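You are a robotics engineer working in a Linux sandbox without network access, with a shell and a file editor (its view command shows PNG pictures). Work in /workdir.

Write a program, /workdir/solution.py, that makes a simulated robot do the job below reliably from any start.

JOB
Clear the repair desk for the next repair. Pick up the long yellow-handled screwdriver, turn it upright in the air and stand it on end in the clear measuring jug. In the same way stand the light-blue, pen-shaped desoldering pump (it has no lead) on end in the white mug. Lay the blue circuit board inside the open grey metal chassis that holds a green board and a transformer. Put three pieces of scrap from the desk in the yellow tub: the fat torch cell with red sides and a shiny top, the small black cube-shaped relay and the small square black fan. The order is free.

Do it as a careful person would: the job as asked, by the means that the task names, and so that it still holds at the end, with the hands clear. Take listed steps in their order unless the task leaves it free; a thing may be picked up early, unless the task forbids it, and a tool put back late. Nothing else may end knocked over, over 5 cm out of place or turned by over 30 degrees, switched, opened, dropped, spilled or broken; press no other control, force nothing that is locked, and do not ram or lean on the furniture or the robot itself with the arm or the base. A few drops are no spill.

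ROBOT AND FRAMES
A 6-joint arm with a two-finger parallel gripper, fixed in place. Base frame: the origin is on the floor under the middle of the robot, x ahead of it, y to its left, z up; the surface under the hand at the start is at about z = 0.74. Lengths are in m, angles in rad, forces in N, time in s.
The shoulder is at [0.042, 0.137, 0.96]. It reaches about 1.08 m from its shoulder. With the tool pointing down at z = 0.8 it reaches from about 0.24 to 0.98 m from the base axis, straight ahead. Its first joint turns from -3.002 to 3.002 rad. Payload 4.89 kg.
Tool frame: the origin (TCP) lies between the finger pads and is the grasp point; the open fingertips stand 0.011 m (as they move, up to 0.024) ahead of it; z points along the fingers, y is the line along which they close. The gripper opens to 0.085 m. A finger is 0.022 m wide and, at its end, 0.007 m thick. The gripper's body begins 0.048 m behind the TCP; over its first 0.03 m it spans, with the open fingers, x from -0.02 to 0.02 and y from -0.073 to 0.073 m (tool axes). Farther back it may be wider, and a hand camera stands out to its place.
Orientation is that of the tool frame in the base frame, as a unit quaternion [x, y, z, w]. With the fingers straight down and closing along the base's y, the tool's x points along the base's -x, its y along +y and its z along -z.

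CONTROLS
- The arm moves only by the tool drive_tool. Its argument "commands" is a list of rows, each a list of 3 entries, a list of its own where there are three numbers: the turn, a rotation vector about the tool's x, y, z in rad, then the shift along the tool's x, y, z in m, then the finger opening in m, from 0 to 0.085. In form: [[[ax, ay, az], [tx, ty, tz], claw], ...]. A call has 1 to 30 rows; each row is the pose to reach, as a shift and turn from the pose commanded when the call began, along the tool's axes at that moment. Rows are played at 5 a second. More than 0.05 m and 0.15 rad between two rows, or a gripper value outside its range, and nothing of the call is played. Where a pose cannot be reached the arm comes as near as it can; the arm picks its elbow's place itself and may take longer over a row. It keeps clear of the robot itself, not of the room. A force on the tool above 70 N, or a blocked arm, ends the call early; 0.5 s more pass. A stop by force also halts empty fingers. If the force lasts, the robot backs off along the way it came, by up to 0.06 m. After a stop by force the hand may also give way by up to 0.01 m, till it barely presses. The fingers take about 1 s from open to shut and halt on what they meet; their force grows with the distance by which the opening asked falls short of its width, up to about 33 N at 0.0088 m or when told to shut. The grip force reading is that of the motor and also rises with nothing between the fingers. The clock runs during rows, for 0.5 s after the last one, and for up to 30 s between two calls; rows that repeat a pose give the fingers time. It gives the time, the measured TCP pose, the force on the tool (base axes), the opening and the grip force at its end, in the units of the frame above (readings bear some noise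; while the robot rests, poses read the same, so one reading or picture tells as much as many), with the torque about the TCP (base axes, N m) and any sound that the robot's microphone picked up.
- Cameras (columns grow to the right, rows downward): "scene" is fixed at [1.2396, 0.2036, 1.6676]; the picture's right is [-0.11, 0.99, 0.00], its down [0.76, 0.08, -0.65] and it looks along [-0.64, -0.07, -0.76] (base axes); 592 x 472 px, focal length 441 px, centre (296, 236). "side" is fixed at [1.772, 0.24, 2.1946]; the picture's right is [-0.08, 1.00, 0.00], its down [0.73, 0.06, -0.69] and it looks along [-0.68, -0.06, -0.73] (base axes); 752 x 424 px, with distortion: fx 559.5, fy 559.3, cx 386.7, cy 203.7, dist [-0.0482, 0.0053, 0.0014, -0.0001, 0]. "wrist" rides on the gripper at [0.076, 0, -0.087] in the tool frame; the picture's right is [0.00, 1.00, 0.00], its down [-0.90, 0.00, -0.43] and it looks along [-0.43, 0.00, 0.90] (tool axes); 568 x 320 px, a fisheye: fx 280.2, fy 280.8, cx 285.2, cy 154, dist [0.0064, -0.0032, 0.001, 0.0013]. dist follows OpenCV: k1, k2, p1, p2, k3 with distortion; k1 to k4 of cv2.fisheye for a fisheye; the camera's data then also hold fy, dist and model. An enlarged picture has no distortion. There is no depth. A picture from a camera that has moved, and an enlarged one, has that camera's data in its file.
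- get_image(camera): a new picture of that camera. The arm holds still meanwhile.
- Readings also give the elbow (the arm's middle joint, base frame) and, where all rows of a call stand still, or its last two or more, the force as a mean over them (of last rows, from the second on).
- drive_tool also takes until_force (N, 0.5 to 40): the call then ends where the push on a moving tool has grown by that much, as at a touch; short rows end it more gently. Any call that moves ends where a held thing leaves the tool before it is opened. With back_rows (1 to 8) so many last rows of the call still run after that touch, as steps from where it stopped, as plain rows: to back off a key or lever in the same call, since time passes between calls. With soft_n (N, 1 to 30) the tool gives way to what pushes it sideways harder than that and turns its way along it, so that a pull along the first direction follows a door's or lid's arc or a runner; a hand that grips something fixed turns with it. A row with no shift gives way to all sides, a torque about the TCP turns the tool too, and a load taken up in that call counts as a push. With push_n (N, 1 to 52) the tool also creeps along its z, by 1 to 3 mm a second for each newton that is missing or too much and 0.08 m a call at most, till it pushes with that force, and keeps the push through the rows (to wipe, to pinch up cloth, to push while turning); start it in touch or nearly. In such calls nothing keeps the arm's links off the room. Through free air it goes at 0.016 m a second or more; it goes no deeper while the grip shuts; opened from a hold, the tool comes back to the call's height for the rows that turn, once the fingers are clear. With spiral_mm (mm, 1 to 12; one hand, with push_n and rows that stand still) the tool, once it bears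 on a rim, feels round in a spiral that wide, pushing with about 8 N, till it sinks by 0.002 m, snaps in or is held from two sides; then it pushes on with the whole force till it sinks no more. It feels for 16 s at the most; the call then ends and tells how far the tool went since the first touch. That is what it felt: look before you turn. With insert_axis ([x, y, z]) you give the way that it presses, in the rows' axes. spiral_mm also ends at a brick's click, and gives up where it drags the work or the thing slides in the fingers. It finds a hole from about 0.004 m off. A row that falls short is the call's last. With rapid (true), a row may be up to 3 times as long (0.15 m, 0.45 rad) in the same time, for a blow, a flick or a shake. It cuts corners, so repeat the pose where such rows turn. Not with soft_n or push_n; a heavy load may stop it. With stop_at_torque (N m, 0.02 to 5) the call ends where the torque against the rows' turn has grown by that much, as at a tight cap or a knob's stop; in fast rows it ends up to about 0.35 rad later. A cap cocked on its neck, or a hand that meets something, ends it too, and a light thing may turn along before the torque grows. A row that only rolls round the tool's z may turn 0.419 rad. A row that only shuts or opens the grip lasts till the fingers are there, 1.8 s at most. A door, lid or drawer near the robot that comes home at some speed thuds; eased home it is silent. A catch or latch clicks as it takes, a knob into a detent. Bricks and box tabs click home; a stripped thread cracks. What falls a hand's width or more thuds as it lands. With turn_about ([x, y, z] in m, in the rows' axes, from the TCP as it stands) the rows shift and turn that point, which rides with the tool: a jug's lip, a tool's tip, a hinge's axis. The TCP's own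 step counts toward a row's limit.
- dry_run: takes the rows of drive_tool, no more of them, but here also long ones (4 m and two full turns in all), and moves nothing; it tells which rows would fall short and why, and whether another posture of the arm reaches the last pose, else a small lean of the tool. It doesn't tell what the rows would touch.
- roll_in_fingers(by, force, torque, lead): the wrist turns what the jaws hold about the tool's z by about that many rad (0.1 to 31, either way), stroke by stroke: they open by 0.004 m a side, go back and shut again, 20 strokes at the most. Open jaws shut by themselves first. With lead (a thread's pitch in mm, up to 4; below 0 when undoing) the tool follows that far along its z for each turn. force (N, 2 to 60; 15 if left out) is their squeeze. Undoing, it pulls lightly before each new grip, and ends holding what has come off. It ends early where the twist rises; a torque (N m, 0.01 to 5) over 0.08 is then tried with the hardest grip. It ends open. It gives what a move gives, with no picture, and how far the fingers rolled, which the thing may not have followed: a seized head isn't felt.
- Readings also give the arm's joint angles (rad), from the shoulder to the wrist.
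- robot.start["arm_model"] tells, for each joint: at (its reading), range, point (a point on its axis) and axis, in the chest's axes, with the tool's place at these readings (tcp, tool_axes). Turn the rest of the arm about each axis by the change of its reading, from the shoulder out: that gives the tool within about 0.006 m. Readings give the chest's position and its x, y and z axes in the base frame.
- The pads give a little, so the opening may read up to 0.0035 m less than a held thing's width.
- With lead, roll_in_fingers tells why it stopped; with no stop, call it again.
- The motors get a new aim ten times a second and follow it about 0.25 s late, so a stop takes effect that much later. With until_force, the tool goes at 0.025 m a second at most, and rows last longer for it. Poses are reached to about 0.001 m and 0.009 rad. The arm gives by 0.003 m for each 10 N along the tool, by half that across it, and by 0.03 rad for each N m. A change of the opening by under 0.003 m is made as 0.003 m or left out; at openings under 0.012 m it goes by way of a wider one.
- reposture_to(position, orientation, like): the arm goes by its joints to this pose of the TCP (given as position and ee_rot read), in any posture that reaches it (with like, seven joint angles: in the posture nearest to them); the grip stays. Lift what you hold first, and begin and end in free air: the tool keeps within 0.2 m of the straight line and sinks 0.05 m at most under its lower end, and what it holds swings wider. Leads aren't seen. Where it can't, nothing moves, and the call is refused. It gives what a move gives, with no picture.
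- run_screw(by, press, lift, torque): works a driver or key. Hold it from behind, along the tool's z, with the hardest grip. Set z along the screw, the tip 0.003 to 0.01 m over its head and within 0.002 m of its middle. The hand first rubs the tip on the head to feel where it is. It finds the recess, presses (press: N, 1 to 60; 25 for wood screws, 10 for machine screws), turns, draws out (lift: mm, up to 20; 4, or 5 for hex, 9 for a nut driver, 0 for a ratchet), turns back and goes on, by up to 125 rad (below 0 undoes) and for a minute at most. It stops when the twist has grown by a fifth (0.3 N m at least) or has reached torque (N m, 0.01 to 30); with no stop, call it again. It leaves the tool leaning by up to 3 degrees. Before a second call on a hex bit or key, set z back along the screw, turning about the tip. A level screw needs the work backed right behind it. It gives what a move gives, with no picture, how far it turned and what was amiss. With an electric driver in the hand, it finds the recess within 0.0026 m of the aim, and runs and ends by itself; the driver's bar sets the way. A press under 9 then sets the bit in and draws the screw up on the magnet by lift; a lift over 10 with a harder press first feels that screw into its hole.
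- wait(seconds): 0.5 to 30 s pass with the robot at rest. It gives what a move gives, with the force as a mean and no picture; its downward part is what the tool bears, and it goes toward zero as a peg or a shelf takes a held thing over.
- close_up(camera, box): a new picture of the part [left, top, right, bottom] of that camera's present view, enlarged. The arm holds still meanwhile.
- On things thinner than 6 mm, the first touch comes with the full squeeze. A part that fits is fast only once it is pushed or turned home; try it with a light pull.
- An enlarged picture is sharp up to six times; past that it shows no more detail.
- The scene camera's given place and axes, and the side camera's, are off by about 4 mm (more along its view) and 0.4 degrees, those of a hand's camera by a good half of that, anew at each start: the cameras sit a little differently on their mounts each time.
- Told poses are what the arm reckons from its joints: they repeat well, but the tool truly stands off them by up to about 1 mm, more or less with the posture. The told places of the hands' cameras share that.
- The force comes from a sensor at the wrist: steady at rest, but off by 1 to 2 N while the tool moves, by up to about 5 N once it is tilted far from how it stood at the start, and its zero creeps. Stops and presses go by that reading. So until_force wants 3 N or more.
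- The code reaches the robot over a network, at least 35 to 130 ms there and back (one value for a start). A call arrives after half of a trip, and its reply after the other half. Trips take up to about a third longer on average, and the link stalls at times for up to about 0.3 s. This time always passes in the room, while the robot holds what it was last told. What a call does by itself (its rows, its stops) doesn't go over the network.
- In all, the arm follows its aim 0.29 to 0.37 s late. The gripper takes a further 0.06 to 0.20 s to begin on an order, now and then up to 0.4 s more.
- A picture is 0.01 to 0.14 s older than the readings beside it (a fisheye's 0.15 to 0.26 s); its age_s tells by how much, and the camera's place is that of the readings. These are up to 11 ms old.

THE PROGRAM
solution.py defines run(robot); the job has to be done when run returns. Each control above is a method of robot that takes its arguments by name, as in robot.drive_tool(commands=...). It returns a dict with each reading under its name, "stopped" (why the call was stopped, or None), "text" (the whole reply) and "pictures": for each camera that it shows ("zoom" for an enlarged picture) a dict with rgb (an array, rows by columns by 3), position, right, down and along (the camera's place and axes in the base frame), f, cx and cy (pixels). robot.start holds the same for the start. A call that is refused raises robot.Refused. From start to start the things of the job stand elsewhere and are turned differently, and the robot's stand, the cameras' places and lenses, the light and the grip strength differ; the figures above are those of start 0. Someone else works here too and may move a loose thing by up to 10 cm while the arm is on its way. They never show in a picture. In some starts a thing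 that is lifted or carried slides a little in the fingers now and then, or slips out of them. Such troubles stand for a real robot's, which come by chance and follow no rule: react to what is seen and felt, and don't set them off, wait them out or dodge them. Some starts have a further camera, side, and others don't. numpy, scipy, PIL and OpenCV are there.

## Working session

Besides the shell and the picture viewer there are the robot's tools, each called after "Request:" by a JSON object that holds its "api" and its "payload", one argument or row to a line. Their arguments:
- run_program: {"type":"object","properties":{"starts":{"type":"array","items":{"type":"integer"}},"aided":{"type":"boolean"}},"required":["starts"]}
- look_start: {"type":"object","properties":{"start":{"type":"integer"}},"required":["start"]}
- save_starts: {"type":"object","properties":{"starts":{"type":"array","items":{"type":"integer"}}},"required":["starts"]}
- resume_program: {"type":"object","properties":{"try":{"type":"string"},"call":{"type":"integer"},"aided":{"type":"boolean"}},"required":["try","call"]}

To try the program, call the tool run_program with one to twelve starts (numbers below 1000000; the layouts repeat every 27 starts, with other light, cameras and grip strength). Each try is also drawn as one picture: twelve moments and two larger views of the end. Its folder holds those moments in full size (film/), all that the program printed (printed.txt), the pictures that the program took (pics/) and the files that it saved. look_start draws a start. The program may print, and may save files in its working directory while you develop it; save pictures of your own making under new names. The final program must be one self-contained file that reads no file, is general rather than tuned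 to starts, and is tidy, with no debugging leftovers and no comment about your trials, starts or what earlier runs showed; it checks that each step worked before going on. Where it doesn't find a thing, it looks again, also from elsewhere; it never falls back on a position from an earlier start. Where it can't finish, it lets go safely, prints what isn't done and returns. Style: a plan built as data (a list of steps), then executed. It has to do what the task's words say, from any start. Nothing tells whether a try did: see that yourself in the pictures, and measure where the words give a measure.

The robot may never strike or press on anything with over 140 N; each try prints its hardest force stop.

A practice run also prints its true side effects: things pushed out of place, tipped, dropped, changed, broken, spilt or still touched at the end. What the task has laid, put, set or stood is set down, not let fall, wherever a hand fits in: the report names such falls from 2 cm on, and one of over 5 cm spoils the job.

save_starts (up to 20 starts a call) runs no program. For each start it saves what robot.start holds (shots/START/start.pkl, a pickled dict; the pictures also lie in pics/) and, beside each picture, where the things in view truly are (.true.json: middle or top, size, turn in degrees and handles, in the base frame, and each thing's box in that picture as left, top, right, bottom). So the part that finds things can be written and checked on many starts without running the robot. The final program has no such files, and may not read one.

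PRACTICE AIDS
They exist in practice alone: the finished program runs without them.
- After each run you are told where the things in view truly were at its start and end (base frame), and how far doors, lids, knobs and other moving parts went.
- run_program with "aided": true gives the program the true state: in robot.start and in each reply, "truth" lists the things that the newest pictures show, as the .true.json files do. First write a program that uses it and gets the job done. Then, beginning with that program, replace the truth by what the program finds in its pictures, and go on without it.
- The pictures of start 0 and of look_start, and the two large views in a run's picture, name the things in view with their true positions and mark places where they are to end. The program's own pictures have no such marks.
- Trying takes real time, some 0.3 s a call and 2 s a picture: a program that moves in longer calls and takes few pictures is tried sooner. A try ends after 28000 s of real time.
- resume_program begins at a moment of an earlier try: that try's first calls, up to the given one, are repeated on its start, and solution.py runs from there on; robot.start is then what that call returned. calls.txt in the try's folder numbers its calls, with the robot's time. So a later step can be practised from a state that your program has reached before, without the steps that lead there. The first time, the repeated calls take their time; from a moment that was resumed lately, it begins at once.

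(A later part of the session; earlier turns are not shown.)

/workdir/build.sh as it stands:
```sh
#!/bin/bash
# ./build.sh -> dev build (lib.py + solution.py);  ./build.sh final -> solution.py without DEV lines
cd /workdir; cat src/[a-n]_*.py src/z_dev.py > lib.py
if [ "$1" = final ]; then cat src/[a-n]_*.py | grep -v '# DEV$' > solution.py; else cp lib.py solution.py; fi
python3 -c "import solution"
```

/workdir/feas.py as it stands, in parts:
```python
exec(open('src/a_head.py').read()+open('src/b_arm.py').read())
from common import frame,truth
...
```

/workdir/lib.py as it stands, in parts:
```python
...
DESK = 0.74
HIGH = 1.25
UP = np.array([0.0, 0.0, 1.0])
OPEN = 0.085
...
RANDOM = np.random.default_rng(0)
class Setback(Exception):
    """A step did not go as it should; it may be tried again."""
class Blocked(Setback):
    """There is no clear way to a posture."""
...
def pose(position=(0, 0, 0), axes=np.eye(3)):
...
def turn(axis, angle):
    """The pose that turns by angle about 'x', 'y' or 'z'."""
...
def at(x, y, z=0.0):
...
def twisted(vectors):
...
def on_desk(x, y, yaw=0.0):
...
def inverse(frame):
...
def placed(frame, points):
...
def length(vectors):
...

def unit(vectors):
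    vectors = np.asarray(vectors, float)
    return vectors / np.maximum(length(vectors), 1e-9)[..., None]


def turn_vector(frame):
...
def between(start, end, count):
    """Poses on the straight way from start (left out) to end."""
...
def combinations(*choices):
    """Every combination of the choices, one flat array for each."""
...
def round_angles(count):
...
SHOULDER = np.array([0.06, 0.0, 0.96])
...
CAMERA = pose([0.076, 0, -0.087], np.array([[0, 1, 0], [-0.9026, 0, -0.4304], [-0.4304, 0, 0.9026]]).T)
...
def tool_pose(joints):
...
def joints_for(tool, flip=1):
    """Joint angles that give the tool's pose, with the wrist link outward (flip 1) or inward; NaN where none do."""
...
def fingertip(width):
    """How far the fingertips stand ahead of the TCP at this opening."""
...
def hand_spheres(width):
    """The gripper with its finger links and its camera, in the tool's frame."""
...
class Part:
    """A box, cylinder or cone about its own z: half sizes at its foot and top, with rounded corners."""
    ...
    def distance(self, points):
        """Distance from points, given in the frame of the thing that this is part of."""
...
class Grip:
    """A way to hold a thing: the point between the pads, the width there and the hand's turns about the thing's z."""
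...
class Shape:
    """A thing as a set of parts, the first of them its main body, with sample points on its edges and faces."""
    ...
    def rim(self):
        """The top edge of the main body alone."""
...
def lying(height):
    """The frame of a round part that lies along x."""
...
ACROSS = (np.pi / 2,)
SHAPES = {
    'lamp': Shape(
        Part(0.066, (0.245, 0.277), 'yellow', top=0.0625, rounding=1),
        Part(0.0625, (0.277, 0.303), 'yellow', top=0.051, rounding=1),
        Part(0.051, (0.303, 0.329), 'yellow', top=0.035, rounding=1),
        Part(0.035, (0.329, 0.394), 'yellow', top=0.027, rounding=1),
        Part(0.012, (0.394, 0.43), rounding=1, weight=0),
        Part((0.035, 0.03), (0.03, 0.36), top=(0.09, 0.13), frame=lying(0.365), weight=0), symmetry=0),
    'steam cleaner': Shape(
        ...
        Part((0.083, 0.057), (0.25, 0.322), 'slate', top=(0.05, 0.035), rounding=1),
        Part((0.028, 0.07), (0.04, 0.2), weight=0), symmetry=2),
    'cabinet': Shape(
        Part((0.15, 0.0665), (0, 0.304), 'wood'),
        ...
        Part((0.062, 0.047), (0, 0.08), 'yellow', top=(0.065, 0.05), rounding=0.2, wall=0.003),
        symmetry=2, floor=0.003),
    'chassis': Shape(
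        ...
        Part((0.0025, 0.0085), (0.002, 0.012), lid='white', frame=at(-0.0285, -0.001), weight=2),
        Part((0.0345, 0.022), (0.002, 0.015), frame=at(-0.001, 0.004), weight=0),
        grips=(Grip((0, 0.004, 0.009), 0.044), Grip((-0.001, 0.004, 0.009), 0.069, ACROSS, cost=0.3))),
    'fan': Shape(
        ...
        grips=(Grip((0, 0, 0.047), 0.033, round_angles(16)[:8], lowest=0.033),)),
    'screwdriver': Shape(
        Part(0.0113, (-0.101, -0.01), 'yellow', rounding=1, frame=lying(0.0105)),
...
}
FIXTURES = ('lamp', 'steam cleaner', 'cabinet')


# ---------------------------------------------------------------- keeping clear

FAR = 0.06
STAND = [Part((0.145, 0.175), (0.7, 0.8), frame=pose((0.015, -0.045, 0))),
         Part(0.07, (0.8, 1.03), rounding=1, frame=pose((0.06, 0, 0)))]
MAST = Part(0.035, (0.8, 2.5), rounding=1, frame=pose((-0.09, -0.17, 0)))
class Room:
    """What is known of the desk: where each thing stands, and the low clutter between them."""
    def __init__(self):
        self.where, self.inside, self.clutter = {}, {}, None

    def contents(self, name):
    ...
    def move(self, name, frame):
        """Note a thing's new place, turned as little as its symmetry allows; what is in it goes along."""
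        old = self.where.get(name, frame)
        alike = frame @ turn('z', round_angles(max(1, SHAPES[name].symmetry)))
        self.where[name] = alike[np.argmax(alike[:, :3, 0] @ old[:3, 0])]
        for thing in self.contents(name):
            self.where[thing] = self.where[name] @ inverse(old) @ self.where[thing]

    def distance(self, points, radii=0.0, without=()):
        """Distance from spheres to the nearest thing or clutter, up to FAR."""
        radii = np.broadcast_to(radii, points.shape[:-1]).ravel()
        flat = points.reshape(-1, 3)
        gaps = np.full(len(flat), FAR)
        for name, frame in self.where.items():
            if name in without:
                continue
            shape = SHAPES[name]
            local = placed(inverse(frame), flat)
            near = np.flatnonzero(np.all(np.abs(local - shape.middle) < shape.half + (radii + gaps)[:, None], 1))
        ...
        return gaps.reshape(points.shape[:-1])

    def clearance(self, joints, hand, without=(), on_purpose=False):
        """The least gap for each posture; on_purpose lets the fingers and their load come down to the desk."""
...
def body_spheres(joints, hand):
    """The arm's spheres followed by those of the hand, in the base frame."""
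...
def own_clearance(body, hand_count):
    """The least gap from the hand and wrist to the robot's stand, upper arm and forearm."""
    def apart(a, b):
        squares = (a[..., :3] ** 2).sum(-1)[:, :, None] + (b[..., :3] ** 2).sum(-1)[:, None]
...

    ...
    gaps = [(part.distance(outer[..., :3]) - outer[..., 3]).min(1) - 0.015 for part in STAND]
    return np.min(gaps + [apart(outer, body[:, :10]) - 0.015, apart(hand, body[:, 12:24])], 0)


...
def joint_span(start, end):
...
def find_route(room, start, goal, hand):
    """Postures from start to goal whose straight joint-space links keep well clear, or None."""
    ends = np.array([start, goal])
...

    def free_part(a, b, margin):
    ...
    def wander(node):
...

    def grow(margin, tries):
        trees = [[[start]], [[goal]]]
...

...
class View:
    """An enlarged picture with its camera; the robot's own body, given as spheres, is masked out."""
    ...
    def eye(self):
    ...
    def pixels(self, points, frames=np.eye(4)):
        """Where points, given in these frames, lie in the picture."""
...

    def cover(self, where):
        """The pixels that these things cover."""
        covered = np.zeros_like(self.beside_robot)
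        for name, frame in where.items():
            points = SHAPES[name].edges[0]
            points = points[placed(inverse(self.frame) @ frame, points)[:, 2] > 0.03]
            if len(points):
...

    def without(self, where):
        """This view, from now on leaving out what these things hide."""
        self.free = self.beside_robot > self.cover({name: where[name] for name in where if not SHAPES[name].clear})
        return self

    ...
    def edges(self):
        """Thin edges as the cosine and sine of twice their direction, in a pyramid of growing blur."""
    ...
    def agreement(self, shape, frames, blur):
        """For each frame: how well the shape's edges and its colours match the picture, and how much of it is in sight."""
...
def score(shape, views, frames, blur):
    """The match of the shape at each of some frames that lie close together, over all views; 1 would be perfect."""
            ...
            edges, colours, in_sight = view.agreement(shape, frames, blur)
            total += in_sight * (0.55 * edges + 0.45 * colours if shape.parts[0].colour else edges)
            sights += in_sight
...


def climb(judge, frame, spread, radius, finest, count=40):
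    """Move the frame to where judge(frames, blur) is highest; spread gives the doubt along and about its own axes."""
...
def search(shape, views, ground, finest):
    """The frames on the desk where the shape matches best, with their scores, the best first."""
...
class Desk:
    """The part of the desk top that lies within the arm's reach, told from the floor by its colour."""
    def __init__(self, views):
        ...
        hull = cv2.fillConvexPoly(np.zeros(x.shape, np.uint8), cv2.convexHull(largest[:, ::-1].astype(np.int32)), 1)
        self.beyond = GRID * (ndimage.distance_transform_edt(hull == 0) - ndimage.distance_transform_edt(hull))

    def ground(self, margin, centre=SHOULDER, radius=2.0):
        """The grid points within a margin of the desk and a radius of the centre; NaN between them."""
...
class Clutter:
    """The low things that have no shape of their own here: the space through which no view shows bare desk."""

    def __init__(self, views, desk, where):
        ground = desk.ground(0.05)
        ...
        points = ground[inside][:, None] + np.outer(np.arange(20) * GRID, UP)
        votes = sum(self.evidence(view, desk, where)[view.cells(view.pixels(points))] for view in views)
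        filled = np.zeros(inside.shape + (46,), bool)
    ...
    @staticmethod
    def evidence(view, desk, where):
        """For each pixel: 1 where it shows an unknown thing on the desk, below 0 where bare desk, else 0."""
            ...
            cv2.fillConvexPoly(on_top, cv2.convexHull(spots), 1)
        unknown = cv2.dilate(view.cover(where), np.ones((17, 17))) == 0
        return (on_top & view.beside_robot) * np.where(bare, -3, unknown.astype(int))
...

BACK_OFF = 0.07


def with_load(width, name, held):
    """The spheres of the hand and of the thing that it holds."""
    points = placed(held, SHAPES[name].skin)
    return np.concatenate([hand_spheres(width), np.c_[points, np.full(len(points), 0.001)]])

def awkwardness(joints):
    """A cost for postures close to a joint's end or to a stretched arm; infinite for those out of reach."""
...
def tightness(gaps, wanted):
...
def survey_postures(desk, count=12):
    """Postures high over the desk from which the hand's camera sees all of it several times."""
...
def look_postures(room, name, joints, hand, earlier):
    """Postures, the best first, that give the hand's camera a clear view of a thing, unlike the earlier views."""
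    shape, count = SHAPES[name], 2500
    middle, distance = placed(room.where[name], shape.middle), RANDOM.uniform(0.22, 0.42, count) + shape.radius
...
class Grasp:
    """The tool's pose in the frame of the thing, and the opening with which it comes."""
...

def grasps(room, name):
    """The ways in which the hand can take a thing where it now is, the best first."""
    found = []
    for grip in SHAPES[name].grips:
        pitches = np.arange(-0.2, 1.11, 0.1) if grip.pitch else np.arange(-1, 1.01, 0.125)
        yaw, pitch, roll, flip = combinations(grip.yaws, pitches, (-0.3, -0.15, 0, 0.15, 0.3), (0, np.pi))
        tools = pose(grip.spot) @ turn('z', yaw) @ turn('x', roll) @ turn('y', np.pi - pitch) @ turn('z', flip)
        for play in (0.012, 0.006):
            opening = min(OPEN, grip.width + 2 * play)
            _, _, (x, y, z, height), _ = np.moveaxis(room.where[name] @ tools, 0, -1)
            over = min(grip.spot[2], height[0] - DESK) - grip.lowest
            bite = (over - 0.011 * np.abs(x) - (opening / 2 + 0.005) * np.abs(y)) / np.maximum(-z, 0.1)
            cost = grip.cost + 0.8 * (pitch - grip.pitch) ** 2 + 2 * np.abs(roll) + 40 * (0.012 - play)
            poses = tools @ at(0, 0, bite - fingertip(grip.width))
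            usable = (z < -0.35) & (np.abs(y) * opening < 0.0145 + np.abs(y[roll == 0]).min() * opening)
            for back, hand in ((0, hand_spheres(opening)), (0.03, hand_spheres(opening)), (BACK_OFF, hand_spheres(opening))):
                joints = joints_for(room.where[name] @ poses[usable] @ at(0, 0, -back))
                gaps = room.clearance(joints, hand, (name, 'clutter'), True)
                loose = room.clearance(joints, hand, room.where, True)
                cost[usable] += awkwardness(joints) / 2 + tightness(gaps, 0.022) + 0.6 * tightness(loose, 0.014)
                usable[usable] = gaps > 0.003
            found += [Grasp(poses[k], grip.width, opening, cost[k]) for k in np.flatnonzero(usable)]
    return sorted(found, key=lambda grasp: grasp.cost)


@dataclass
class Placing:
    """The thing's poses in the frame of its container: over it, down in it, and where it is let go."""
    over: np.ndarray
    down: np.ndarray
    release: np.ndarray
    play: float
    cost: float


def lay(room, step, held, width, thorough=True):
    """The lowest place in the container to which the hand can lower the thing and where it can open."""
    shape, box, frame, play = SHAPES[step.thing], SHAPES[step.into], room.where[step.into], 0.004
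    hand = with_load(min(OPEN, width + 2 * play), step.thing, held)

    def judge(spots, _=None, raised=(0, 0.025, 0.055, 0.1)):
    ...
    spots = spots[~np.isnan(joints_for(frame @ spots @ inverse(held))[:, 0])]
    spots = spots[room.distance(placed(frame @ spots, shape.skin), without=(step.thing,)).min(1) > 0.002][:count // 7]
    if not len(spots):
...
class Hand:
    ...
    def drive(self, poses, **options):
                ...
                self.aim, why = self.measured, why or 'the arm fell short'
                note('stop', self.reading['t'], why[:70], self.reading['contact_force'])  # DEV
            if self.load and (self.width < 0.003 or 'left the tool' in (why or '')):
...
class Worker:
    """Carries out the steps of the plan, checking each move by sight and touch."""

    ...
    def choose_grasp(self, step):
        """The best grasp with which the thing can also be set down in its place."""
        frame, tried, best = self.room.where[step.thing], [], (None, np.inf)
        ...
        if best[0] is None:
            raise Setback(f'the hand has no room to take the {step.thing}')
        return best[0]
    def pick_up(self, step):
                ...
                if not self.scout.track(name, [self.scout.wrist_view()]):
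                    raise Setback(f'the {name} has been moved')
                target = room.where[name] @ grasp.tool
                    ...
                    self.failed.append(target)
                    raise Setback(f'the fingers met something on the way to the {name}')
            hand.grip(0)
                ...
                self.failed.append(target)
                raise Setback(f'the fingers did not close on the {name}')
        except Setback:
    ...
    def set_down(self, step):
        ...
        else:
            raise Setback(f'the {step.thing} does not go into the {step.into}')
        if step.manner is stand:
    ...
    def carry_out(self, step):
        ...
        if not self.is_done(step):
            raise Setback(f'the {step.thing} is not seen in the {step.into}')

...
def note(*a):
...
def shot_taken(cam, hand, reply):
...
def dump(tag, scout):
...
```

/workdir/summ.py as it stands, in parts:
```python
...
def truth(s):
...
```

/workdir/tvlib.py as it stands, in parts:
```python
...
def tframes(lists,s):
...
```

View /workdir/v/a.png

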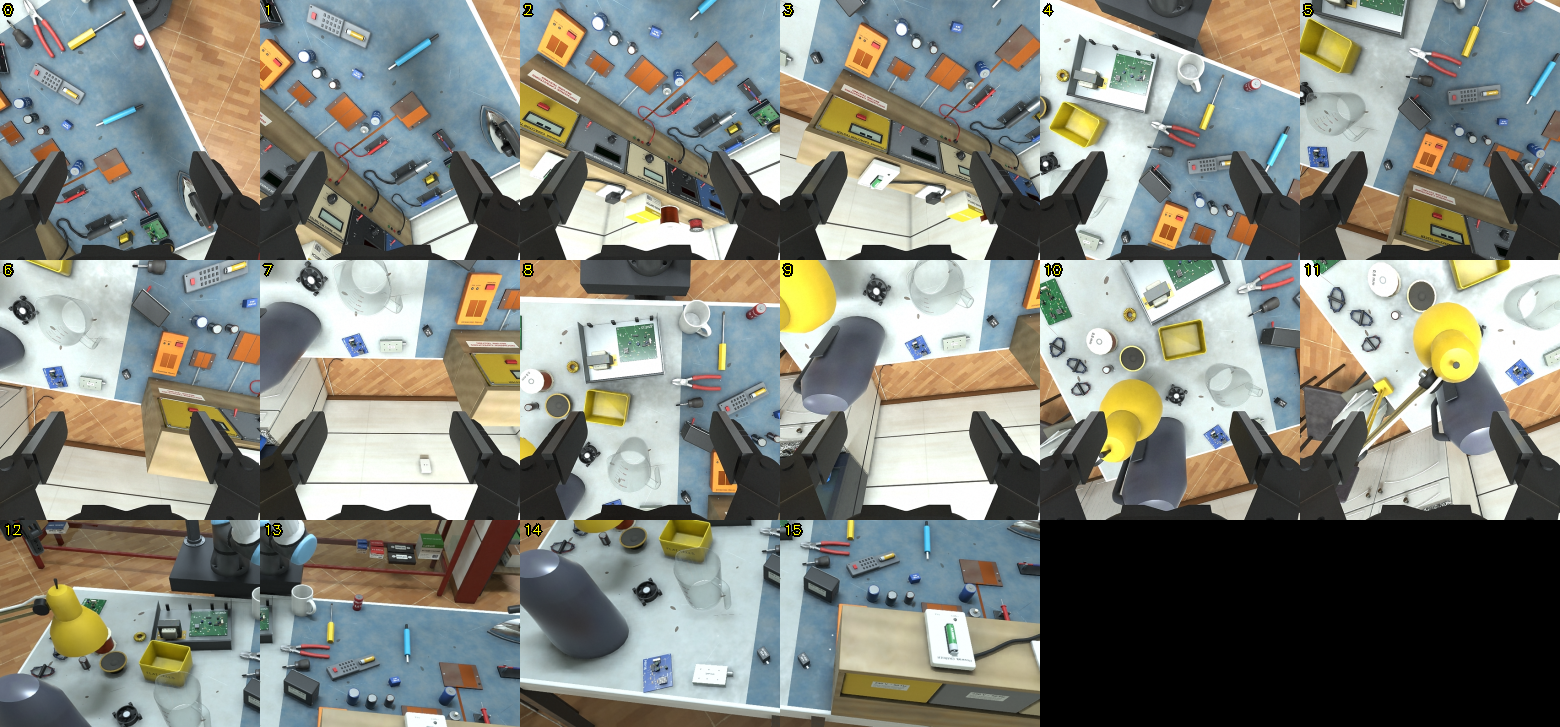

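```bash
cd /workdir && python3 - <<'E'
import re
def sub(f,a,b,n=1):
    s=open(f).read(); assert a in s,(f,a); open(f,'w').write(s.replace(a,b) if n==0 else s.replace(a,b,n))
d='src/d_shapes.py'
sub(d,"        Part(0.012, (0.394, 0.43), rounding=1, weight=0),\n","        Part(0.058, (0.245, 0.345), rounding=1, weight=0),\n        Part(0.012, (0.394, 0.43), rounding=1, weight=0),\n")
sub(d,"        Part((0.028, 0.07), (0.04, 0.2), weight=0), symmetry=2),","        Part((0.028, 0.07), (0.04, 0.2), weight=0),\n        Part((0.035, 0.018), (0.06, 0.3), frame=at(0.11, 0), weight=0), symmetry=2),")
sub(d,"symmetry=2, floor=0.003),","symmetry=2, floor=0.004),")
sub(d,"""        Part((0.0345, 0.022), (0.002, 0.015), frame=at(-0.001, 0.004), weight=0),
        grips=(Grip((0, 0.004, 0.009), 0.044), Grip((-0.001, 0.004, 0.009), 0.069, ACROSS, cost=0.3))),""",
"""        Part((0.0345, 0.029), (0.002, 0.015), weight=0),
        grips=(Grip((0, 0, 0.009), 0.058), Grip((0, 0, 0.009), 0.069, ACROSS, cost=0.3))),""")
sub(d,"FIXTURES = ('lamp', 'steam cleaner', 'cabinet')\n","""FIXTURES = ('lamp', 'steam cleaner', 'cabinet')
TOPPLED = {
    'cell': [Shape(Part(0.0165, (-0.03, 0.03), 'red', lid='white', rounding=1, frame=lying(0.0165)), symmetry=2,
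                   grips=(Grip((0, 0, 0.0165), 0.033, lowest=0.009),))],
}
PADS = Shape(*[Part((0.011, 0.0185), span, rounding=0.23, frame=at(0, 0, fingertip(OPEN) - 0.0185) @ turn('x', side))
               for side in (-np.pi / 2, np.pi / 2) for span in ((0.0425, 0.0441), (0.0441, 0.0492))])
""")
e='src/e_plan.py'
sub(e,"        self.where, self.inside, self.clutter = {}, {}, None\n","""        self.shapes, self.where, self.inside, self.upset, self.clutter = dict(SHAPES), {}, {}, set(), None

    def solids(self, without=()):
        return [(self.shapes[name], frame) for name, frame in self.where.items() if name not in without]
""")
sub(e,"max(1, SHAPES[name].symmetry)","max(1, self.shapes[name].symmetry)")
sub(e,"""        for name, frame in self.where.items():
            if name in without:
                continue
            shape = SHAPES[name]
""","""        for shape, frame in self.solids(without):
""")
sub(e,'''    """Postures from start to goal whose straight joint-space links keep well clear, or None."""''','''    """Postures from start to goal, high over the loose things, whose straight joint-space links keep clear; or None."""''')
s=open(e).read()
s=s[:s.index("    def grow(margin, tries):")]+'''    def raised(node):
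        tool = tool_pose(node)
        rise, inward = DESK + 0.19 - placed(tool, hand[:, :3])[:, 2].min(), unit((SHOULDER - tool[:3, 3]) * (1, 1, 0))
        if rise > 0.02 and length(np.diff(tool_pose(ends)[:, :2, 3], axis=0)) > 0.12:
            for lifted in joints_for(pose(rise * (UP + np.outer((0, 0.5, 1), inward))) @ tool):
                if lifted[2] > 0.35 and free_part(node, lifted, 0.035)[1]:
                    return lifted
        return node

    def grow(margin, tries):
        trees = [[[first]], [[last]]]
        for k in range(tries):
            tree, other = trees[k % 2], trees[1 - k % 2]
            branch = tree[RANDOM.integers(len(tree))]
            target = wander(branch[-1]) if RANDOM.random() < 0.75 else other[RANDOM.integers(len(other))][-1]
            line = [] if np.isnan(target[0]) else free_part(branch[-1], target, margin)[0]
            if len(line) > 1:
                tree.append(branch + [line[-1]])
                nearest = min(other, key=lambda b: joint_span(b[-1], line[-1]) * RANDOM.uniform(0.5, 1))
                if free_part(line[-1], nearest[-1], margin)[1]:
                    return (tree[-1] + nearest[::-1])[::1 - 2 * (k % 2)]
        return None

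    first, last = raised(start), raised(goal)
    for margin, tries in ((0.035, 120), (0.02, 200), (0.008, 300)):
        route = [first, last] if free_part(first, last, margin)[1] else grow(margin, tries)
        if route:
            short = [0]
            while short[-1] < len(route) - 1:
                here = short[-1]
                short.append(next((k for k in range(len(route) - 1, here + 1, -1)
                                   if free_part(route[here], route[k], margin)[1]), here + 1))
            return [start] * (first is not start) + [route[k] for k in short] + [goal] * (last is not goal)
    return None

'''
open(e,'w').write(s)
g='src/g_vision.py'
sub(g,'''    def cover(self, where):
        """The pixels that these things cover."""
        covered = np.zeros_like(self.beside_robot)
        for name, frame in where.items():
            points = SHAPES[name].edges[0]
''','''    def cover(self, solids):
        """The pixels that these solids, each a shape and its frame, cover."""
        covered = np.zeros_like(self.beside_robot)
        for shape, frame in solids:
            points = shape.edges[0]
''')
sub(g,'''    def without(self, where):
        """This view, from now on leaving out what these things hide."""
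        self.free = self.beside_robot > self.cover({name: where[name] for name in where if not SHAPES[name].clear})
''','''    def without(self, solids):
        """This view, from now on leaving out what these solids hide."""
        self.free = self.beside_robot > self.cover([(shape, frame) for shape, frame in solids if not shape.clear])
''')
h='src/h_find.py'
sub(h,"if shape.parts[0].colour else edges)","if shape.parts[0].colour else 1.25 * edges)")
sub(h,"def __init__(self, views, desk, where):","def __init__(self, views, desk, solids):")
sub(h,"self.evidence(view, desk, where)","self.evidence(view, desk, solids)")
sub(h,"def evidence(view, desk, where):","def evidence(view, desk, solids):")
sub(h,"view.cover(where)","view.cover(solids)")
p='src/i_poses.py'
sub(p,'def with_load(width, name, held):','def with_load(width, shape, held):')
sub(p,'SHAPES[name].skin','shape.skin')
sub(p,"shape, count = SHAPES[name], 2500","shape, count = room.shapes[name], 2500")
s=open(p).read()
s=s[:s.index("def grasps(room, name):")]+'''def grasps(room, name):
    """The ways in which the hand can take a thing where it now is, the best first."""
    found, frame = [], room.where[name]
    for grip in room.shapes[name].grips:
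        pitches = np.arange(-0.2, 1.11, 0.1) if grip.pitch else np.arange(-1, 1.01, 0.125)
        yaw, pitch, roll, flip = combinations(grip.yaws, pitches, (-0.14, -0.07, 0, 0.07, 0.14), (0, np.pi))
        tools = pose(grip.spot) @ turn('z', yaw) @ turn('x', roll) @ turn('y', np.pi - pitch) @ turn('z', flip)
        x, y, z = np.abs(tools[:, 2, :3].T)
        for play in (0.012, 0.006):
            opening = min(OPEN, grip.width + 2 * play)
            uneven = y * (opening + grip.width + 0.01) / 2
            lowest = np.maximum(0.003, grip.lowest - uneven)
            bite = (grip.spot[2] - lowest - 0.011 * x - (opening / 2 + 0.005) * y) / z
            cost = grip.cost + 0.8 * (pitch - grip.pitch) ** 2 + 6 * np.abs(roll) + 40 * (0.012 - play)
            poses, usable = tools @ at(0, 0, bite - fingertip(grip.width)), lowest + uneven < grip.lowest + 0.005
            for back in (0, 0.03, BACK_OFF):
                joints = joints_for(frame @ poses[usable] @ at(0, 0, -back))
                gaps = room.clearance(joints, hand_spheres(opening), (name, 'clutter'), True)
                loose = room.clearance(joints, hand_spheres(opening), room.where, True)
                cost[usable] += awkwardness(joints) / 2 + tightness(gaps, 0.022) + 0.6 * tightness(loose, 0.014)
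                usable[usable] = gaps > 0.003
            found += [Grasp(poses[k], grip.width, opening, cost[k]) for k in np.flatnonzero(usable)]
    return sorted(found, key=lambda grasp: grasp.cost)


# ---------------------------------------------------------------- the kinds of step

@dataclass
class Placing:
    """The thing's poses in the frame of its container: over it, down in it, and leant on the rim if it is a rod."""
    over: np.ndarray
    down: np.ndarray
    leant: np.ndarray
    further: float
    cost: float


@dataclass(frozen=True)
class Lay:
    """Lay a thing in an open box; level weighs keeping it level, aside weighs leaving room beside it."""
    thing: str
    into: str
    level: float = 1.0
    aside: float = 0.0
    play, tolerance = 0.004, 0.005

    def placing(self, room, held, width, posture):
        """The lowest place in the box to which the hand can lower the thing and where it can open."""
        shape, box, frame = room.shapes[self.thing], room.shapes[self.into], room.where[self.into]
        fingers = hand_spheres(min(OPEN, width + 2 * self.play))
        hand = with_load(fingers, shape, held)

        def judge(spots, _=None, raised=(0, 0.025, 0.055, 0.1)):
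            corners = placed(spots, shape.corners)
            low, fall = corners[..., 2].min(1) - box.floor, placed(spots, shape.middle)[:, 2] - box.floor - shape.middle[2]
            cost = (30 * fall + 40 * np.maximum(fall - 0.016, 0) + 300 * np.maximum(-low, 0)
                    + 2 * self.level * (1 - spots[:, 2, 2])
                    + self.aside * (np.minimum(corners[..., 0].max(1), -corners[..., 0].min(1)) / shape.half[0] - 1)
                    + 500 * np.maximum((np.abs(corners[..., :2]) - box.half[:2] + 0.005).max((1, 2)), 0))
            gaps = np.full(len(spots), FAR)
            for height in raised:
                some = gaps > -0.006
                joints = joints_for(frame @ at(0, 0, height) @ spots[some] @ inverse(held))
                gaps[some] = np.minimum(gaps[some], room.clearance(joints, hand, (self.thing,), True) - 0.02 * height)
                cost[some] += np.fmin(awkwardness(joints) + 0.5 * joint_span(joints, posture), 9) / len(raised)
            return -cost - 3 * tightness(gaps, 0.007) - 0.3 * tightness(gaps, 0.02)

        count = 4000
        level = turn('z', RANDOM.uniform(-np.pi, np.pi, count))
        lean = np.cross((level @ inverse(held))[:, :3, 2], -UP) * RANDOM.uniform(0, 1, (count, 1))
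        turned = twisted(lean + RANDOM.normal(0, 0.08, (count, 3))) @ level
        corners = placed(turned, shape.corners)
        x, y = (RANDOM.uniform(0, 1, (count, 2)) * (2 * box.half[:2] - 0.012 - np.ptp(corners[..., :2], axis=1))
                - box.half[:2] + 0.006 - corners[..., :2].min(1)).T
        spots = at(x, y, box.floor - corners[..., 2].min(1) + RANDOM.uniform(0, 0.2, count) ** 2) @ turned
        spots = spots[~np.isnan(joints_for(frame @ spots @ inverse(held))[:, 0])]
        spots = spots[room.distance(placed(frame @ spots, shape.skin), without=(self.thing,)).min(1) > 0.002][:600]
        if not len(spots):
            return None
        spot, mark = max((climb(judge, spot, [0.005] * 3 + [0.12] * 3, 0.08, 0.002, 24)
                          for spot in spots[np.argsort(-judge(spots, raised=(0, 0.055)))[:4]]), key=itemgetter(1))
        lower = joints_for(frame @ at(0, 0, -0.002 * np.arange(1, 8)) @ spot @ inverse(held))
        further = 0.002 * np.cumprod(room.clearance(lower, fingers, (self.thing,), True) > 0.002).sum()
        return Placing(at(0, 0, 0.1) @ spot, spot, None, further, -mark) if -mark < 8 else None

    def resting_poses(self, room):
        """Poses, in the frame of the box, in which the thing may have come to lie; most near its last known one."""
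        box, last = room.shapes[self.into], inverse(room.where[self.into]) @ room.where[self.thing]
        x, y, yaw = (RANDOM.normal(0, (0.03, 0.03, 1.5), (1500, 3)) * RANDOM.uniform(0, 1, (1500, 1)) ** 2).T
        return (at(last[0, 3] + x, last[1, 3] + y, box.floor + RANDOM.choice((0, 0.02), 1500))
                @ turn('z', np.arctan2(last[1, 0], last[0, 0]) + yaw))

    def fulfilled(self, room, poses):
        """Whether the thing, at these poses in the frame of the box, lies down inside it."""
        middle, box = placed(poses, room.shapes[self.thing].middle), room.shapes[self.into]
        return np.all(np.abs(middle[..., :2]) < box.half[:2] - 0.008, -1) & (middle[..., 2] < 1.6 * box.half[2])


@dataclass(frozen=True)
class Stand:
    """Stand a rod, tip down, in a vessel."""
    thing: str
    into: str
    play, tolerance = 0.009, 0.02

    def leaning(self, room, spin, lean):
        """Frames at the rod's tip, with z along the rod, in which it stands on the floor and touches the rim."""
        vessel, rod = room.shapes[self.into], room.shapes[self.thing].parts[0]
        wall = vessel.parts[0]
        aside = np.sign(lean) * (wall.top[0] - wall.wall - rod.foot[0] / np.cos(lean))
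        return turn('z', spin) @ at(aside - (wall.span[1] - vessel.floor) * np.tan(lean), 0, vessel.floor) @ turn('y', lean)

    def tip_down(self, room, roll=0.0):
        rod = room.shapes[self.thing]
        return turn('y', np.pi / 2) @ turn('x', roll) @ at(-rod.half[0], 0, -rod.middle[2])

    def placing(self, room, held, width, posture):
        """The best turn of the hand for lowering the rod in the middle of the vessel and leaning it on the rim."""
        vessel, fingers, closing = room.shapes[self.into], hand_spheres(width + 2 * self.play), inverse(held)[:3, 1]
        spin, lean = combinations(round_angles(48), (-LEAN, LEAN))
        tip_down = self.tip_down(room, -np.arctan2(closing[2], closing[1]))
        down, leant = at(0, 0, vessel.floor) @ turn('z', spin) @ tip_down, self.leaning(room, spin, lean) @ tip_down
        over, cost, gaps = at(0, 0, 2 * vessel.half[2] + 0.03) @ down, 0.0, FAR
        for spots, back in ((over, 0), (at(0, 0, vessel.half[2]) @ down, 0), (down, 0), (leant, 0), (leant, BACK_OFF)):
            joints = joints_for(room.where[self.into] @ spots @ inverse(held) @ at(0, 0, -back))
            gaps = np.minimum(gaps, room.clearance(joints, fingers, (self.thing,)))
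            far = room.clearance(joints, fingers, (self.thing, self.into))
            cost = cost + np.fmin(awkwardness(joints) / 3 + 0.04 * joint_span(joints, posture), 9) + 0.3 * tightness(far, 0.045)
        cost += 2 * tightness(gaps, 0.01)
        k = np.argmin(cost)
        return Placing(over[k], down[k], leant[k], 0.012, cost[k]) if gaps[k] > -0.002 else None

    def resting_poses(self, room):
        """Poses, in the frame of the vessel, in which the rod may have come to lean."""
        return self.leaning(room, *combinations(round_angles(60), np.arange(0.05, 0.6, 0.05))) @ self.tip_down(room)

    def fulfilled(self, room, poses):
        """Whether the rod, at these poses in the frame of the vessel, stands inside it."""
        tips = poses @ inverse(self.tip_down(room))
        return (length(tips[..., :3, 3]) < 1.3 * room.shapes[self.into].parts[0].top[0]) & (tips[..., 2, 2] > 0.75)

'''
s=s.replace("BACK_OFF = 0.07\n","BACK_OFF = 0.07\nLEAN = 0.14\n")
s=s.replace("def with_load(width, shape, held):","def with_load(hand, shape, held):").replace("np.concatenate([hand_spheres(width), np.c_","np.concatenate([hand, np.c_")
open(p,'w').write(s)
E
cat > src/i_zhand.py <<'E'

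# ---------------------------------------------------------------- driving the robot

class Hand:
    """The robot's controls, in terms of poses in the base frame; load names what it holds, and held tells how."""

    def __init__(self, robot, room):
        self.robot, self.room, self.reading = robot, room, robot.start
        self.aim, self.order, self.load, self.held = self.measured, OPEN, None, None

    @property
    def measured(self):
        return pose(self.reading['position'], Rotation.from_quat(self.reading['ee_rot']).as_matrix())

    @property
    def joints(self):
        return np.delete(self.reading['joint angles'], 2)

    @property
    def width(self):
        return float(np.clip(self.reading['grip_width'], 0, OPEN))

    def spheres(self):
        fingers = hand_spheres(self.width)
        return with_load(fingers, self.room.shapes[self.load], self.held) if self.load else fingers

    def carried(self):
        return [(self.room.shapes[self.load], self.measured @ self.held)] if self.load else []

    def call(self, control, **arguments):
        try:
            return getattr(self.robot, control)(**arguments)
        except self.robot.Refused as refusal:
            raise Setback(f'the robot refused: {refusal}') from refusal

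    def view(self, camera, box):
        reply = self.call('close_up', camera=camera, box=[int(value) for value in box])
        shot_taken(camera, self, reply)  # DEV
        return View(reply['pictures']['zoom'], body_spheres(self.joints, hand_spheres(self.width)))

    def drive(self, poses, **options):
        """Play the poses as rows; returns why the robot stopped early, or None."""
        for batch in np.array_split(np.asarray(poses), -(-len(poses) // 30)):
            change = inverse(self.aim) @ batch
            rows = [[vector.tolist(), shift.tolist(), self.order]
                    for vector, shift in zip(turn_vector(change), change[:, :3, 3])]
            self.reading = self.call('drive_tool', commands=rows, **options)
            self.aim, why = batch[-1], self.reading['stopped']
            if why or length(self.aim[:3, 3] - self.measured[:3, 3]) > 0.012:
                self.aim, why = self.measured, why or 'the arm fell short'
                note('stop', self.reading['t'], why[:70], self.reading['contact_force'], self.aim[:3, 3], self.width)  # DEV
                if 'left the tool' in why:
                    self.reading = self.call('wait', seconds=1.0)
            if self.load and self.width < 0.008:
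                self.lose_load()
            if why:
                return why
        return None

    def go(self, joints):
        """Go to a posture by a way that keeps clear of the room, slowing down at each bend."""
        route = None if np.isnan(joints[0]) else find_route(self.room, self.joints, joints, self.spheres())
        if route is None:
            raise Blocked('the arm has no clear way')
        poses = [self.aim]
        for start, end in zip(route, route[1:]):
            line = tool_pose(np.linspace(start, end, 200))
            change = inverse(line[:-1]) @ line[1:]
            rows = np.cumsum(np.maximum(length(change[:, :3, 3]) / 0.04, length(turn_vector(change)) / 0.12) + 1e-6)
            pace = np.clip(np.sqrt(0.5 * np.minimum(rows, rows[-1] - rows)), 0.2, 1)
            clock = np.cumsum(np.diff(rows, prepend=0) / pace)
            shares = np.interp(np.linspace(0, clock[-1], int(clock[-1]) + 2)[1:], clock, np.linspace(0, 1, 200)[1:])
            poses += list(tool_pose(start + shares[:, None] * (end - start)))
        why = self.drive(poses[1:] + poses[-1:])
        if why:
            reached = np.abs(np.array(poses) - self.aim).sum((1, 2)).argmin()
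            self.glide(poses[max(0, reached - 2)])
            raise Setback(why)

    def glide(self, target, step=0.015, **options):
        """Go to the target in a straight line."""
        change = inverse(self.aim) @ target
        steps = 1 + int(max(length(change[:3, 3]), length(turn_vector(change)) / 5) / step)
        return self.drive([*between(self.aim, target, steps), target], **options)

    def feel_towards(self, target):
        """Go slowly to the target, or till something is touched; returns how far short of it the hand ended."""
        return length(target[:3, 3] - self.aim[:3, 3]) if self.glide(target, 0.005, until_force=4.0) else 0.0

    def grip(self, width):
        self.order = float(np.clip(width, 0, OPEN))
        self.drive([self.aim] * 2)

    def take(self, name):
        self.load, self.held = name, inverse(self.measured) @ self.room.where.pop(name)
        self.room.inside.pop(name, None)

    def let_go(self, play):
        self.room.where[self.load], self.load = self.measured @ self.held, None
        self.grip(self.width + 2 * play)

    def lose_load(self):
        name, frame, self.load = self.load, self.measured @ self.held, None
        self.room.where[name] = on_desk(*frame[:2, 3], np.arctan2(frame[1, 0], frame[0, 0]))
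        self.room.upset.add(name)
        raise Setback(f'the {name} slipped out of the fingers')

E
cat > src/j_look.py <<'E'

# ---------------------------------------------------------------- looking

SEEN, SURE = 0.35, 0.52


class Scout:
    """Keeps the picture of the room up to date, moving the hand's camera to where it sees best."""

    def __init__(self, hand, room):
        self.hand, self.room, self.desk = hand, room, None
        self.wrist_shift = self.scene_shift = np.eye(4)
        self.overview = View(hand.robot.start['pictures']['scene'], np.zeros((0, 4)))

    def wrist_view(self):
        rows, columns = self.hand.robot.start['pictures']['wrist']['rgb'].shape[:2]
        view = self.hand.view('wrist', ((columns - rows) / 2, 0, (columns + rows) / 2, rows))
        view.frame = view.frame @ self.wrist_shift
        return view

    def scene_views(self, points):
        """The fixed camera's view round these points, if it has one."""
        spots, size = self.overview.pixels(points), np.array(self.overview.free.shape[::-1])
        low, high = np.maximum(spots.min(0) - 25, 0), np.minimum(spots.max(0) + 25, size)
        if (high - low).min() < 40:
            return []
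        view = self.hand.view('scene', (*low, *high))
        view.frame = self.scene_shift @ view.frame
        return [view]

    def sweep(self):
        """Views of the whole desk by the hand's camera and by the fixed one."""
        desk = self.desk or Desk([self.overview])
        postures, wrist = survey_postures(desk), []
        for joints in postures[::1 if self.hand.joints[0] < postures[:, 0].mean() else -1]:
            with suppress(Blocked):
                self.hand.go(joints)
                wrist.append(self.wrist_view())
        points = desk.points[desk.beyond < 0.1]
        spots = self.overview.pixels(points)
        quarter = (spots > np.median(spots, 0)) @ (1, 2)
        return wrist, [view for k in np.unique(quarter) for view in self.scene_views(points[quarter == k])]

    def survey(self):
        """Find everything: the things of the job, the tall fixtures and the clutter between them."""
        hand, where = self.hand, self.room.where
        hand.glide(at(0, 0, HIGH - hand.aim[2, 3]) @ hand.aim, 0.035)
        wrist, scene = self.sweep()
        self.align_wrist(wrist)
        self.desk = Desk(wrist + scene)
        self.locate(('tub', 'chassis', 'mug', 'screwdriver', 'pump'), wrist)
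        self.align_scene(scene)
        self.locate((*FIXTURES, 'jug', 'board', 'cell', 'fan', 'relay'), wrist + scene)
        for name, turns in (('lamp', 72), ('steam cleaner', 2)):
            if name in where:
                frames = where[name] @ turn('z', round_angles(turns))
                where[name] = frames[np.argmax(frames[:, :3, 0] @ (where[name][:3, 3] - self.desk.middle))]
        self.room.clutter = Clutter(wrist + scene, self.desk, self.room.solids())
        dump('survey', self)  # DEV

    def align_wrist(self, views):
        """Shift the hand's camera so that it sees the finger pads where they are."""
        def judge(frames, blur):
            return sum(view.agreement(PADS, view.frame @ inverse(CAMERA) @ frames, blur)[0] for view in views)

        for view in views:
            view.free = np.ones_like(view.free)
        if views:
            seen_at = climb(judge, np.eye(4), (0.004, 0.004, 0.004, 0, 0, 0), PADS.radius, 0.0003, 60)[0]
            self.wrist_shift = inverse(seen_at @ CAMERA) @ CAMERA
            note('wrist shift', self.wrist_shift[:3, 3] * 1000, judge(seen_at[None], 0.0003) / len(views))  # DEV
        for view in views:
            view.frame = view.frame @ self.wrist_shift

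    def align_scene(self, views):
        """Shift the fixed camera so that it sees the things where the hand's camera found them."""
        solids, middle = self.room.solids(), pose(self.desk.middle)

        def judge(frames, blur):
            return sum(score(shape, views, frames @ inverse(middle) @ frame, blur) for shape, frame in solids)

        if solids and views:
            self.scene_shift = middle @ inverse(climb(judge, middle, (0.008, 0.008, 0.002, 0, 0, 0.004), 0.6, 0.002)[0])
        for view in views:
            view.frame = self.scene_shift @ view.frame

    def locate(self, names, views):
        for name in names:
            for frame, _, _ in self.candidates(name, views)[:1]:
                self.room.where[name] = frame

    def matches(self, name, views, ground, finest):
        """The frame, score and shape of each match, the best first; a thing that was upset may lie on its side."""
        shapes = [SHAPES[name]] + (TOPPLED.get(name, []) if name in self.room.upset else [])
        found = [(frame, mark, shape) for shape in shapes for frame, mark in search(shape, views, ground, finest)]
        found.sort(key=itemgetter(1), reverse=True)
        return [match for k, match in enumerate(found) if all(apart(match[0], better[0]) > 0.02 for better in found[:k])]

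    def candidates(self, name, views):
        """Where on the whole desk the thing may be, the likeliest match first."""
        views = [view.without(self.room.solids((name,)) + self.hand.carried()) for view in views]
        found = self.matches(name, views, self.desk.ground(0.25 if name in FIXTURES else 0.04), 0.002)
        note('cand', name, [(f[:2, 3], m) for f, m, _ in found[:3]])  # DEV
        return [match for match in found if match[1] > 0.2]

    def look_at(self, name, earlier):
        for joints in look_postures(self.room, name, self.hand.joints, self.hand.spheres(), earlier)[:3]:
            with suppress(Blocked):
                self.hand.go(joints)
                return [self.wrist_view().without(self.hand.carried())]
        return []

    def look_near(self, name, radius):
        """Look for a thing round its last known place, from up to three sides; True once it is surely seen."""
        room, views = self.room, []
        for needed in (SURE + 0.04, SURE - 0.04, SURE - 0.08):
            views += self.look_at(name, views)
            found = self.matches(name, views, self.desk.ground(2.0, room.where[name][:3, 3], radius), 0.0012)
            note('near', name, len(views), [(f[:2, 3], m) for f, m, _ in found[:2]])  # DEV
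            if found and found[0][1] > needed:
                frame, _, room.shapes[name] = found[0]
                far = apart(frame, room.where[name]) > 0.04
                room.move(name, frame)
                return not far or self.look_near(name, 0.035)
        return False

    def inspect(self, name):
        """Find out exactly where a thing is, over the whole desk if need be."""
        room, last = self.room, self.room.where.get(name)
        if last is not None and self.look_near(name, 0.16):
            return
        if last is not None:
            room.move(name, last)
        found = self.candidates(name, sum(self.sweep(), []))[:3]
        for frame, _, _ in found:
            room.move(name, frame)
            if self.look_near(name, 0.07):
                return
        if found:
            room.move(name, found[0][0])
        raise Setback(f'the {name} is not to be found')

    def track(self, name, views):
        """Correct a thing's place a little from the first view that takes it in; False if it is no longer there."""
        shape, frame = self.room.shapes[name], self.room.where[name]
        sights = [view.without(self.hand.carried()).agreement(shape, frame[None], 0.002)[2][0] for view in views]
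        views = [view for view, sight in zip(views, sights) if sight > 0.3][:1]
        if not views:
            note('track', name, 'unseen', sights)  # DEV
            return True
        found, mark = max((climb(partial(score, shape, views), frame, (doubt, doubt, 0, 0, 0, 10 * doubt * bool(shape.symmetry)),
                                 shape.radius, 0.001) for doubt in (0.002, 0.01)), key=itemgetter(1))
        note('track', name, sights, (found - frame)[:2, 3] * 1000, mark)  # DEV
        if mark > SEEN and apart(views[0].frame, frame) < 0.6:
            self.room.move(name, found)
        return mark > SEEN and apart(found, frame) < 0.009

    def fit_load(self, views):
        """Correct how the held thing sits in the fingers; returns how far that moved any point of it."""
        hand = self.hand
        (shape, before), tool = hand.carried()[0], hand.measured

        def judge(tools, blur):
            return score(shape, views, tools @ hand.held, blur) - 4 * apart(tools, tool)

        found, mark = max((climb(judge, tool, doubt * np.array([0.003, 0.0002, 0.003, 0.01, 0.06, 0.01]),
                                 2 * shape.radius, 0.001, 60) for doubt in (1, 4)), key=itemgetter(1))
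        note('load', hand.load, (inverse(tool) @ found)[:3, 3] * 1000, turn_vector(inverse(tool) @ found), mark, judge(tool[None], 0.001)[0], hand.width)  # DEV
        if mark > max(SEEN, judge(tool[None], 0.001)[0] + 0.08):
            hand.held = inverse(tool) @ found @ hand.held
        return length(placed(tool @ hand.held, shape.corners) - placed(before, shape.corners)).max()

E
git rm -q --cached src/j_work.py 2>/dev/null; rm src/j_work.py
cat > src/k_work.py <<'E'

# ---------------------------------------------------------------- doing the job

class Worker:
    """Carries out the steps of the plan, checking each move by sight and touch."""

    def __init__(self, robot):
        self.room = Room()
        self.hand = Hand(robot, self.room)
        self.scout = Scout(self.hand, self.room)
        self.failed, self.taken_at = [], None
        self.rest = joints_for(at(0, 0, HIGH - self.hand.aim[2, 3]) @ self.hand.aim)

    def choose_grasp(self, step):
        """The best grasp with which the thing can also be set down in its place."""
        frame, tried, best = self.room.where[step.thing], [], (None, np.inf)

        def cost(grasp):
            tool = frame @ grasp.tool
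            again = sum(np.abs(tool - other).max() < 0.2 and apart(tool, other) < 0.02 for other in self.failed)
            return grasp.cost + again + 0.15 * joint_span(self.hand.joints, joints_for(tool))

        for grasp in sorted(grasps(self.room, step.thing)[:200], key=cost):
            if len(tried) >= (3 if best[0] else 12) or cost(grasp) > best[1]:
                break
            if all(length(turn_vector(inverse(other) @ grasp.tool)) > 0.28 for other in tried):
                tried.append(grasp.tool)
                placing = step.placing(self.room, inverse(grasp.tool), grasp.width, joints_for(frame @ grasp.tool))
                note('  grasp', (frame @ grasp.tool)[2, :3], grasp.opening, cost(grasp), placing and placing.cost)  # DEV
                if placing:
                    best = min(best, (grasp, cost(grasp) + 0.6 * max(placing.cost - 1.8, 0)), key=itemgetter(1))
        if best[0] is None:
            raise Setback(f'the hand has no room to take the {step.thing}')
        return best[0]

    def close_in(self, name, grasp):
        """Bring the open fingers round the thing, watching that it stays where it is, and shut them."""
        hand = self.hand
        for back in (0.03, 0.0, None):
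            if not self.scout.track(name, [self.scout.wrist_view()]):
                raise Setback(f'the {name} has been moved')
            if back is not None and hand.feel_towards(self.room.where[name] @ grasp.tool @ at(0, 0, -back)) > 0.004:
                raise Setback(f'the fingers met something on the way to the {name}')
        hand.grip(0)
        note('shut', name, hand.width, hand.reading['contact_force'])  # DEV
        if abs(hand.width - grasp.width) > 0.004 + 0.15 * grasp.width:
            self.room.upset.add(name)
            raise Setback(f'the fingers did not close on the {name}')

    def pick_up(self, step):
        hand, name = self.hand, step.thing
        self.scout.inspect(name)
        grasp = self.choose_grasp(step)
        target = self.room.where[name] @ grasp.tool
        self.failed.append(target)
        hand.grip(grasp.opening)
        hand.go(joints_for(target @ at(0, 0, -BACK_OFF)))
        try:
            self.close_in(name, grasp)
            self.taken_at = hand.aim
            hand.take(name)
        except Setback:
            hand.grip(grasp.opening)
            raise
        finally:
            hand.glide(hand.aim @ at(0, 0, -BACK_OFF - (inverse(target) @ hand.aim)[2, 3]), 0.01)

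    def bring_over(self, step):
        """Carry the thing over its place, seeing how it sits in the hand and whether the container is still there."""
        hand, room, scout, placing = self.hand, self.room, self.scout, None
        for _ in range(7):
            views = [scout.wrist_view()]
            if isinstance(step, Stand):
                solids = hand.carried() + [(room.shapes[step.into], room.where[step.into])] * bool(placing)
                views += scout.scene_views(np.concatenate([placed(frame, shape.corners) for shape, frame in solids]))
            slid = scout.fit_load(views)
            if placing and not scout.track(step.into, views):
                scout.inspect(step.into)
            elif placing and slid < step.tolerance:
                return placing
            placing = step.placing(room, hand.held, hand.width, hand.joints)
            if placing is None:
                break
            note('placing', placing.cost, placing.down[:3, 3], placing.down[2, :3], placing.further, self.tool_for(step, placing.down)[2, :3])  # DEV
            hand.go(joints_for(self.tool_for(step, placing.over)))
        raise Setback(f'the hand cannot bring the {step.thing} into the {step.into}')

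    def tool_for(self, step, spot, higher=0.0):
        """The tool's pose that puts the held thing at this spot of its container."""
        return at(0, 0, higher) @ self.room.where[step.into] @ spot @ inverse(self.hand.held)

    def lower(self, step, placing):
        """Lower the thing till it touches; returns how far above its planned place it is, or None if that went wrong."""
        hand = self.hand
        hand.glide(self.tool_for(step, placing.over))
        over = hand.aim
        short = hand.feel_towards(self.tool_for(step, placing.down, -placing.further)) - placing.further
        note('down', short, hand.reading['contact_force'])  # DEV
        if short < 0.012 and self.scout.track(step.into, [self.scout.wrist_view()]):
            return short
        hand.glide(over)
        return None

    def set_down(self, step):
        hand = self.hand
        for _ in range(3):
            placing = self.bring_over(step)
            short = self.lower(step, placing)
            if short is not None:
                break
            self.scout.inspect(step.into)
        else:
            raise Setback(f'the {step.thing} does not go into the {step.into}')
        if placing.leant is None:
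            hand.let_go(step.play)
            hand.glide(at(0, 0, 0.09) @ hand.aim, 0.01)
        else:
            hand.glide(self.tool_for(step, placing.leant, short + 0.001), 0.004)
            hand.let_go(step.play)
            hand.glide(hand.aim @ at(0, 0, -BACK_OFF), 0.01)

    def is_done(self, step):
        """Look, from up to three sides, whether the thing is in its container as the step asks."""
        room, scout = self.room, self.scout
        shape, box, frame = room.shapes[step.thing], room.shapes[step.into], room.where.get(step.into)
        if frame is None or step.thing not in room.where:
            return False
        if np.any(np.abs((inverse(frame) @ room.where[step.thing])[:2, 3]) > box.half[:2] + 0.01):
            return False
        views, poses = [scout.wrist_view()], step.resting_poses(room)
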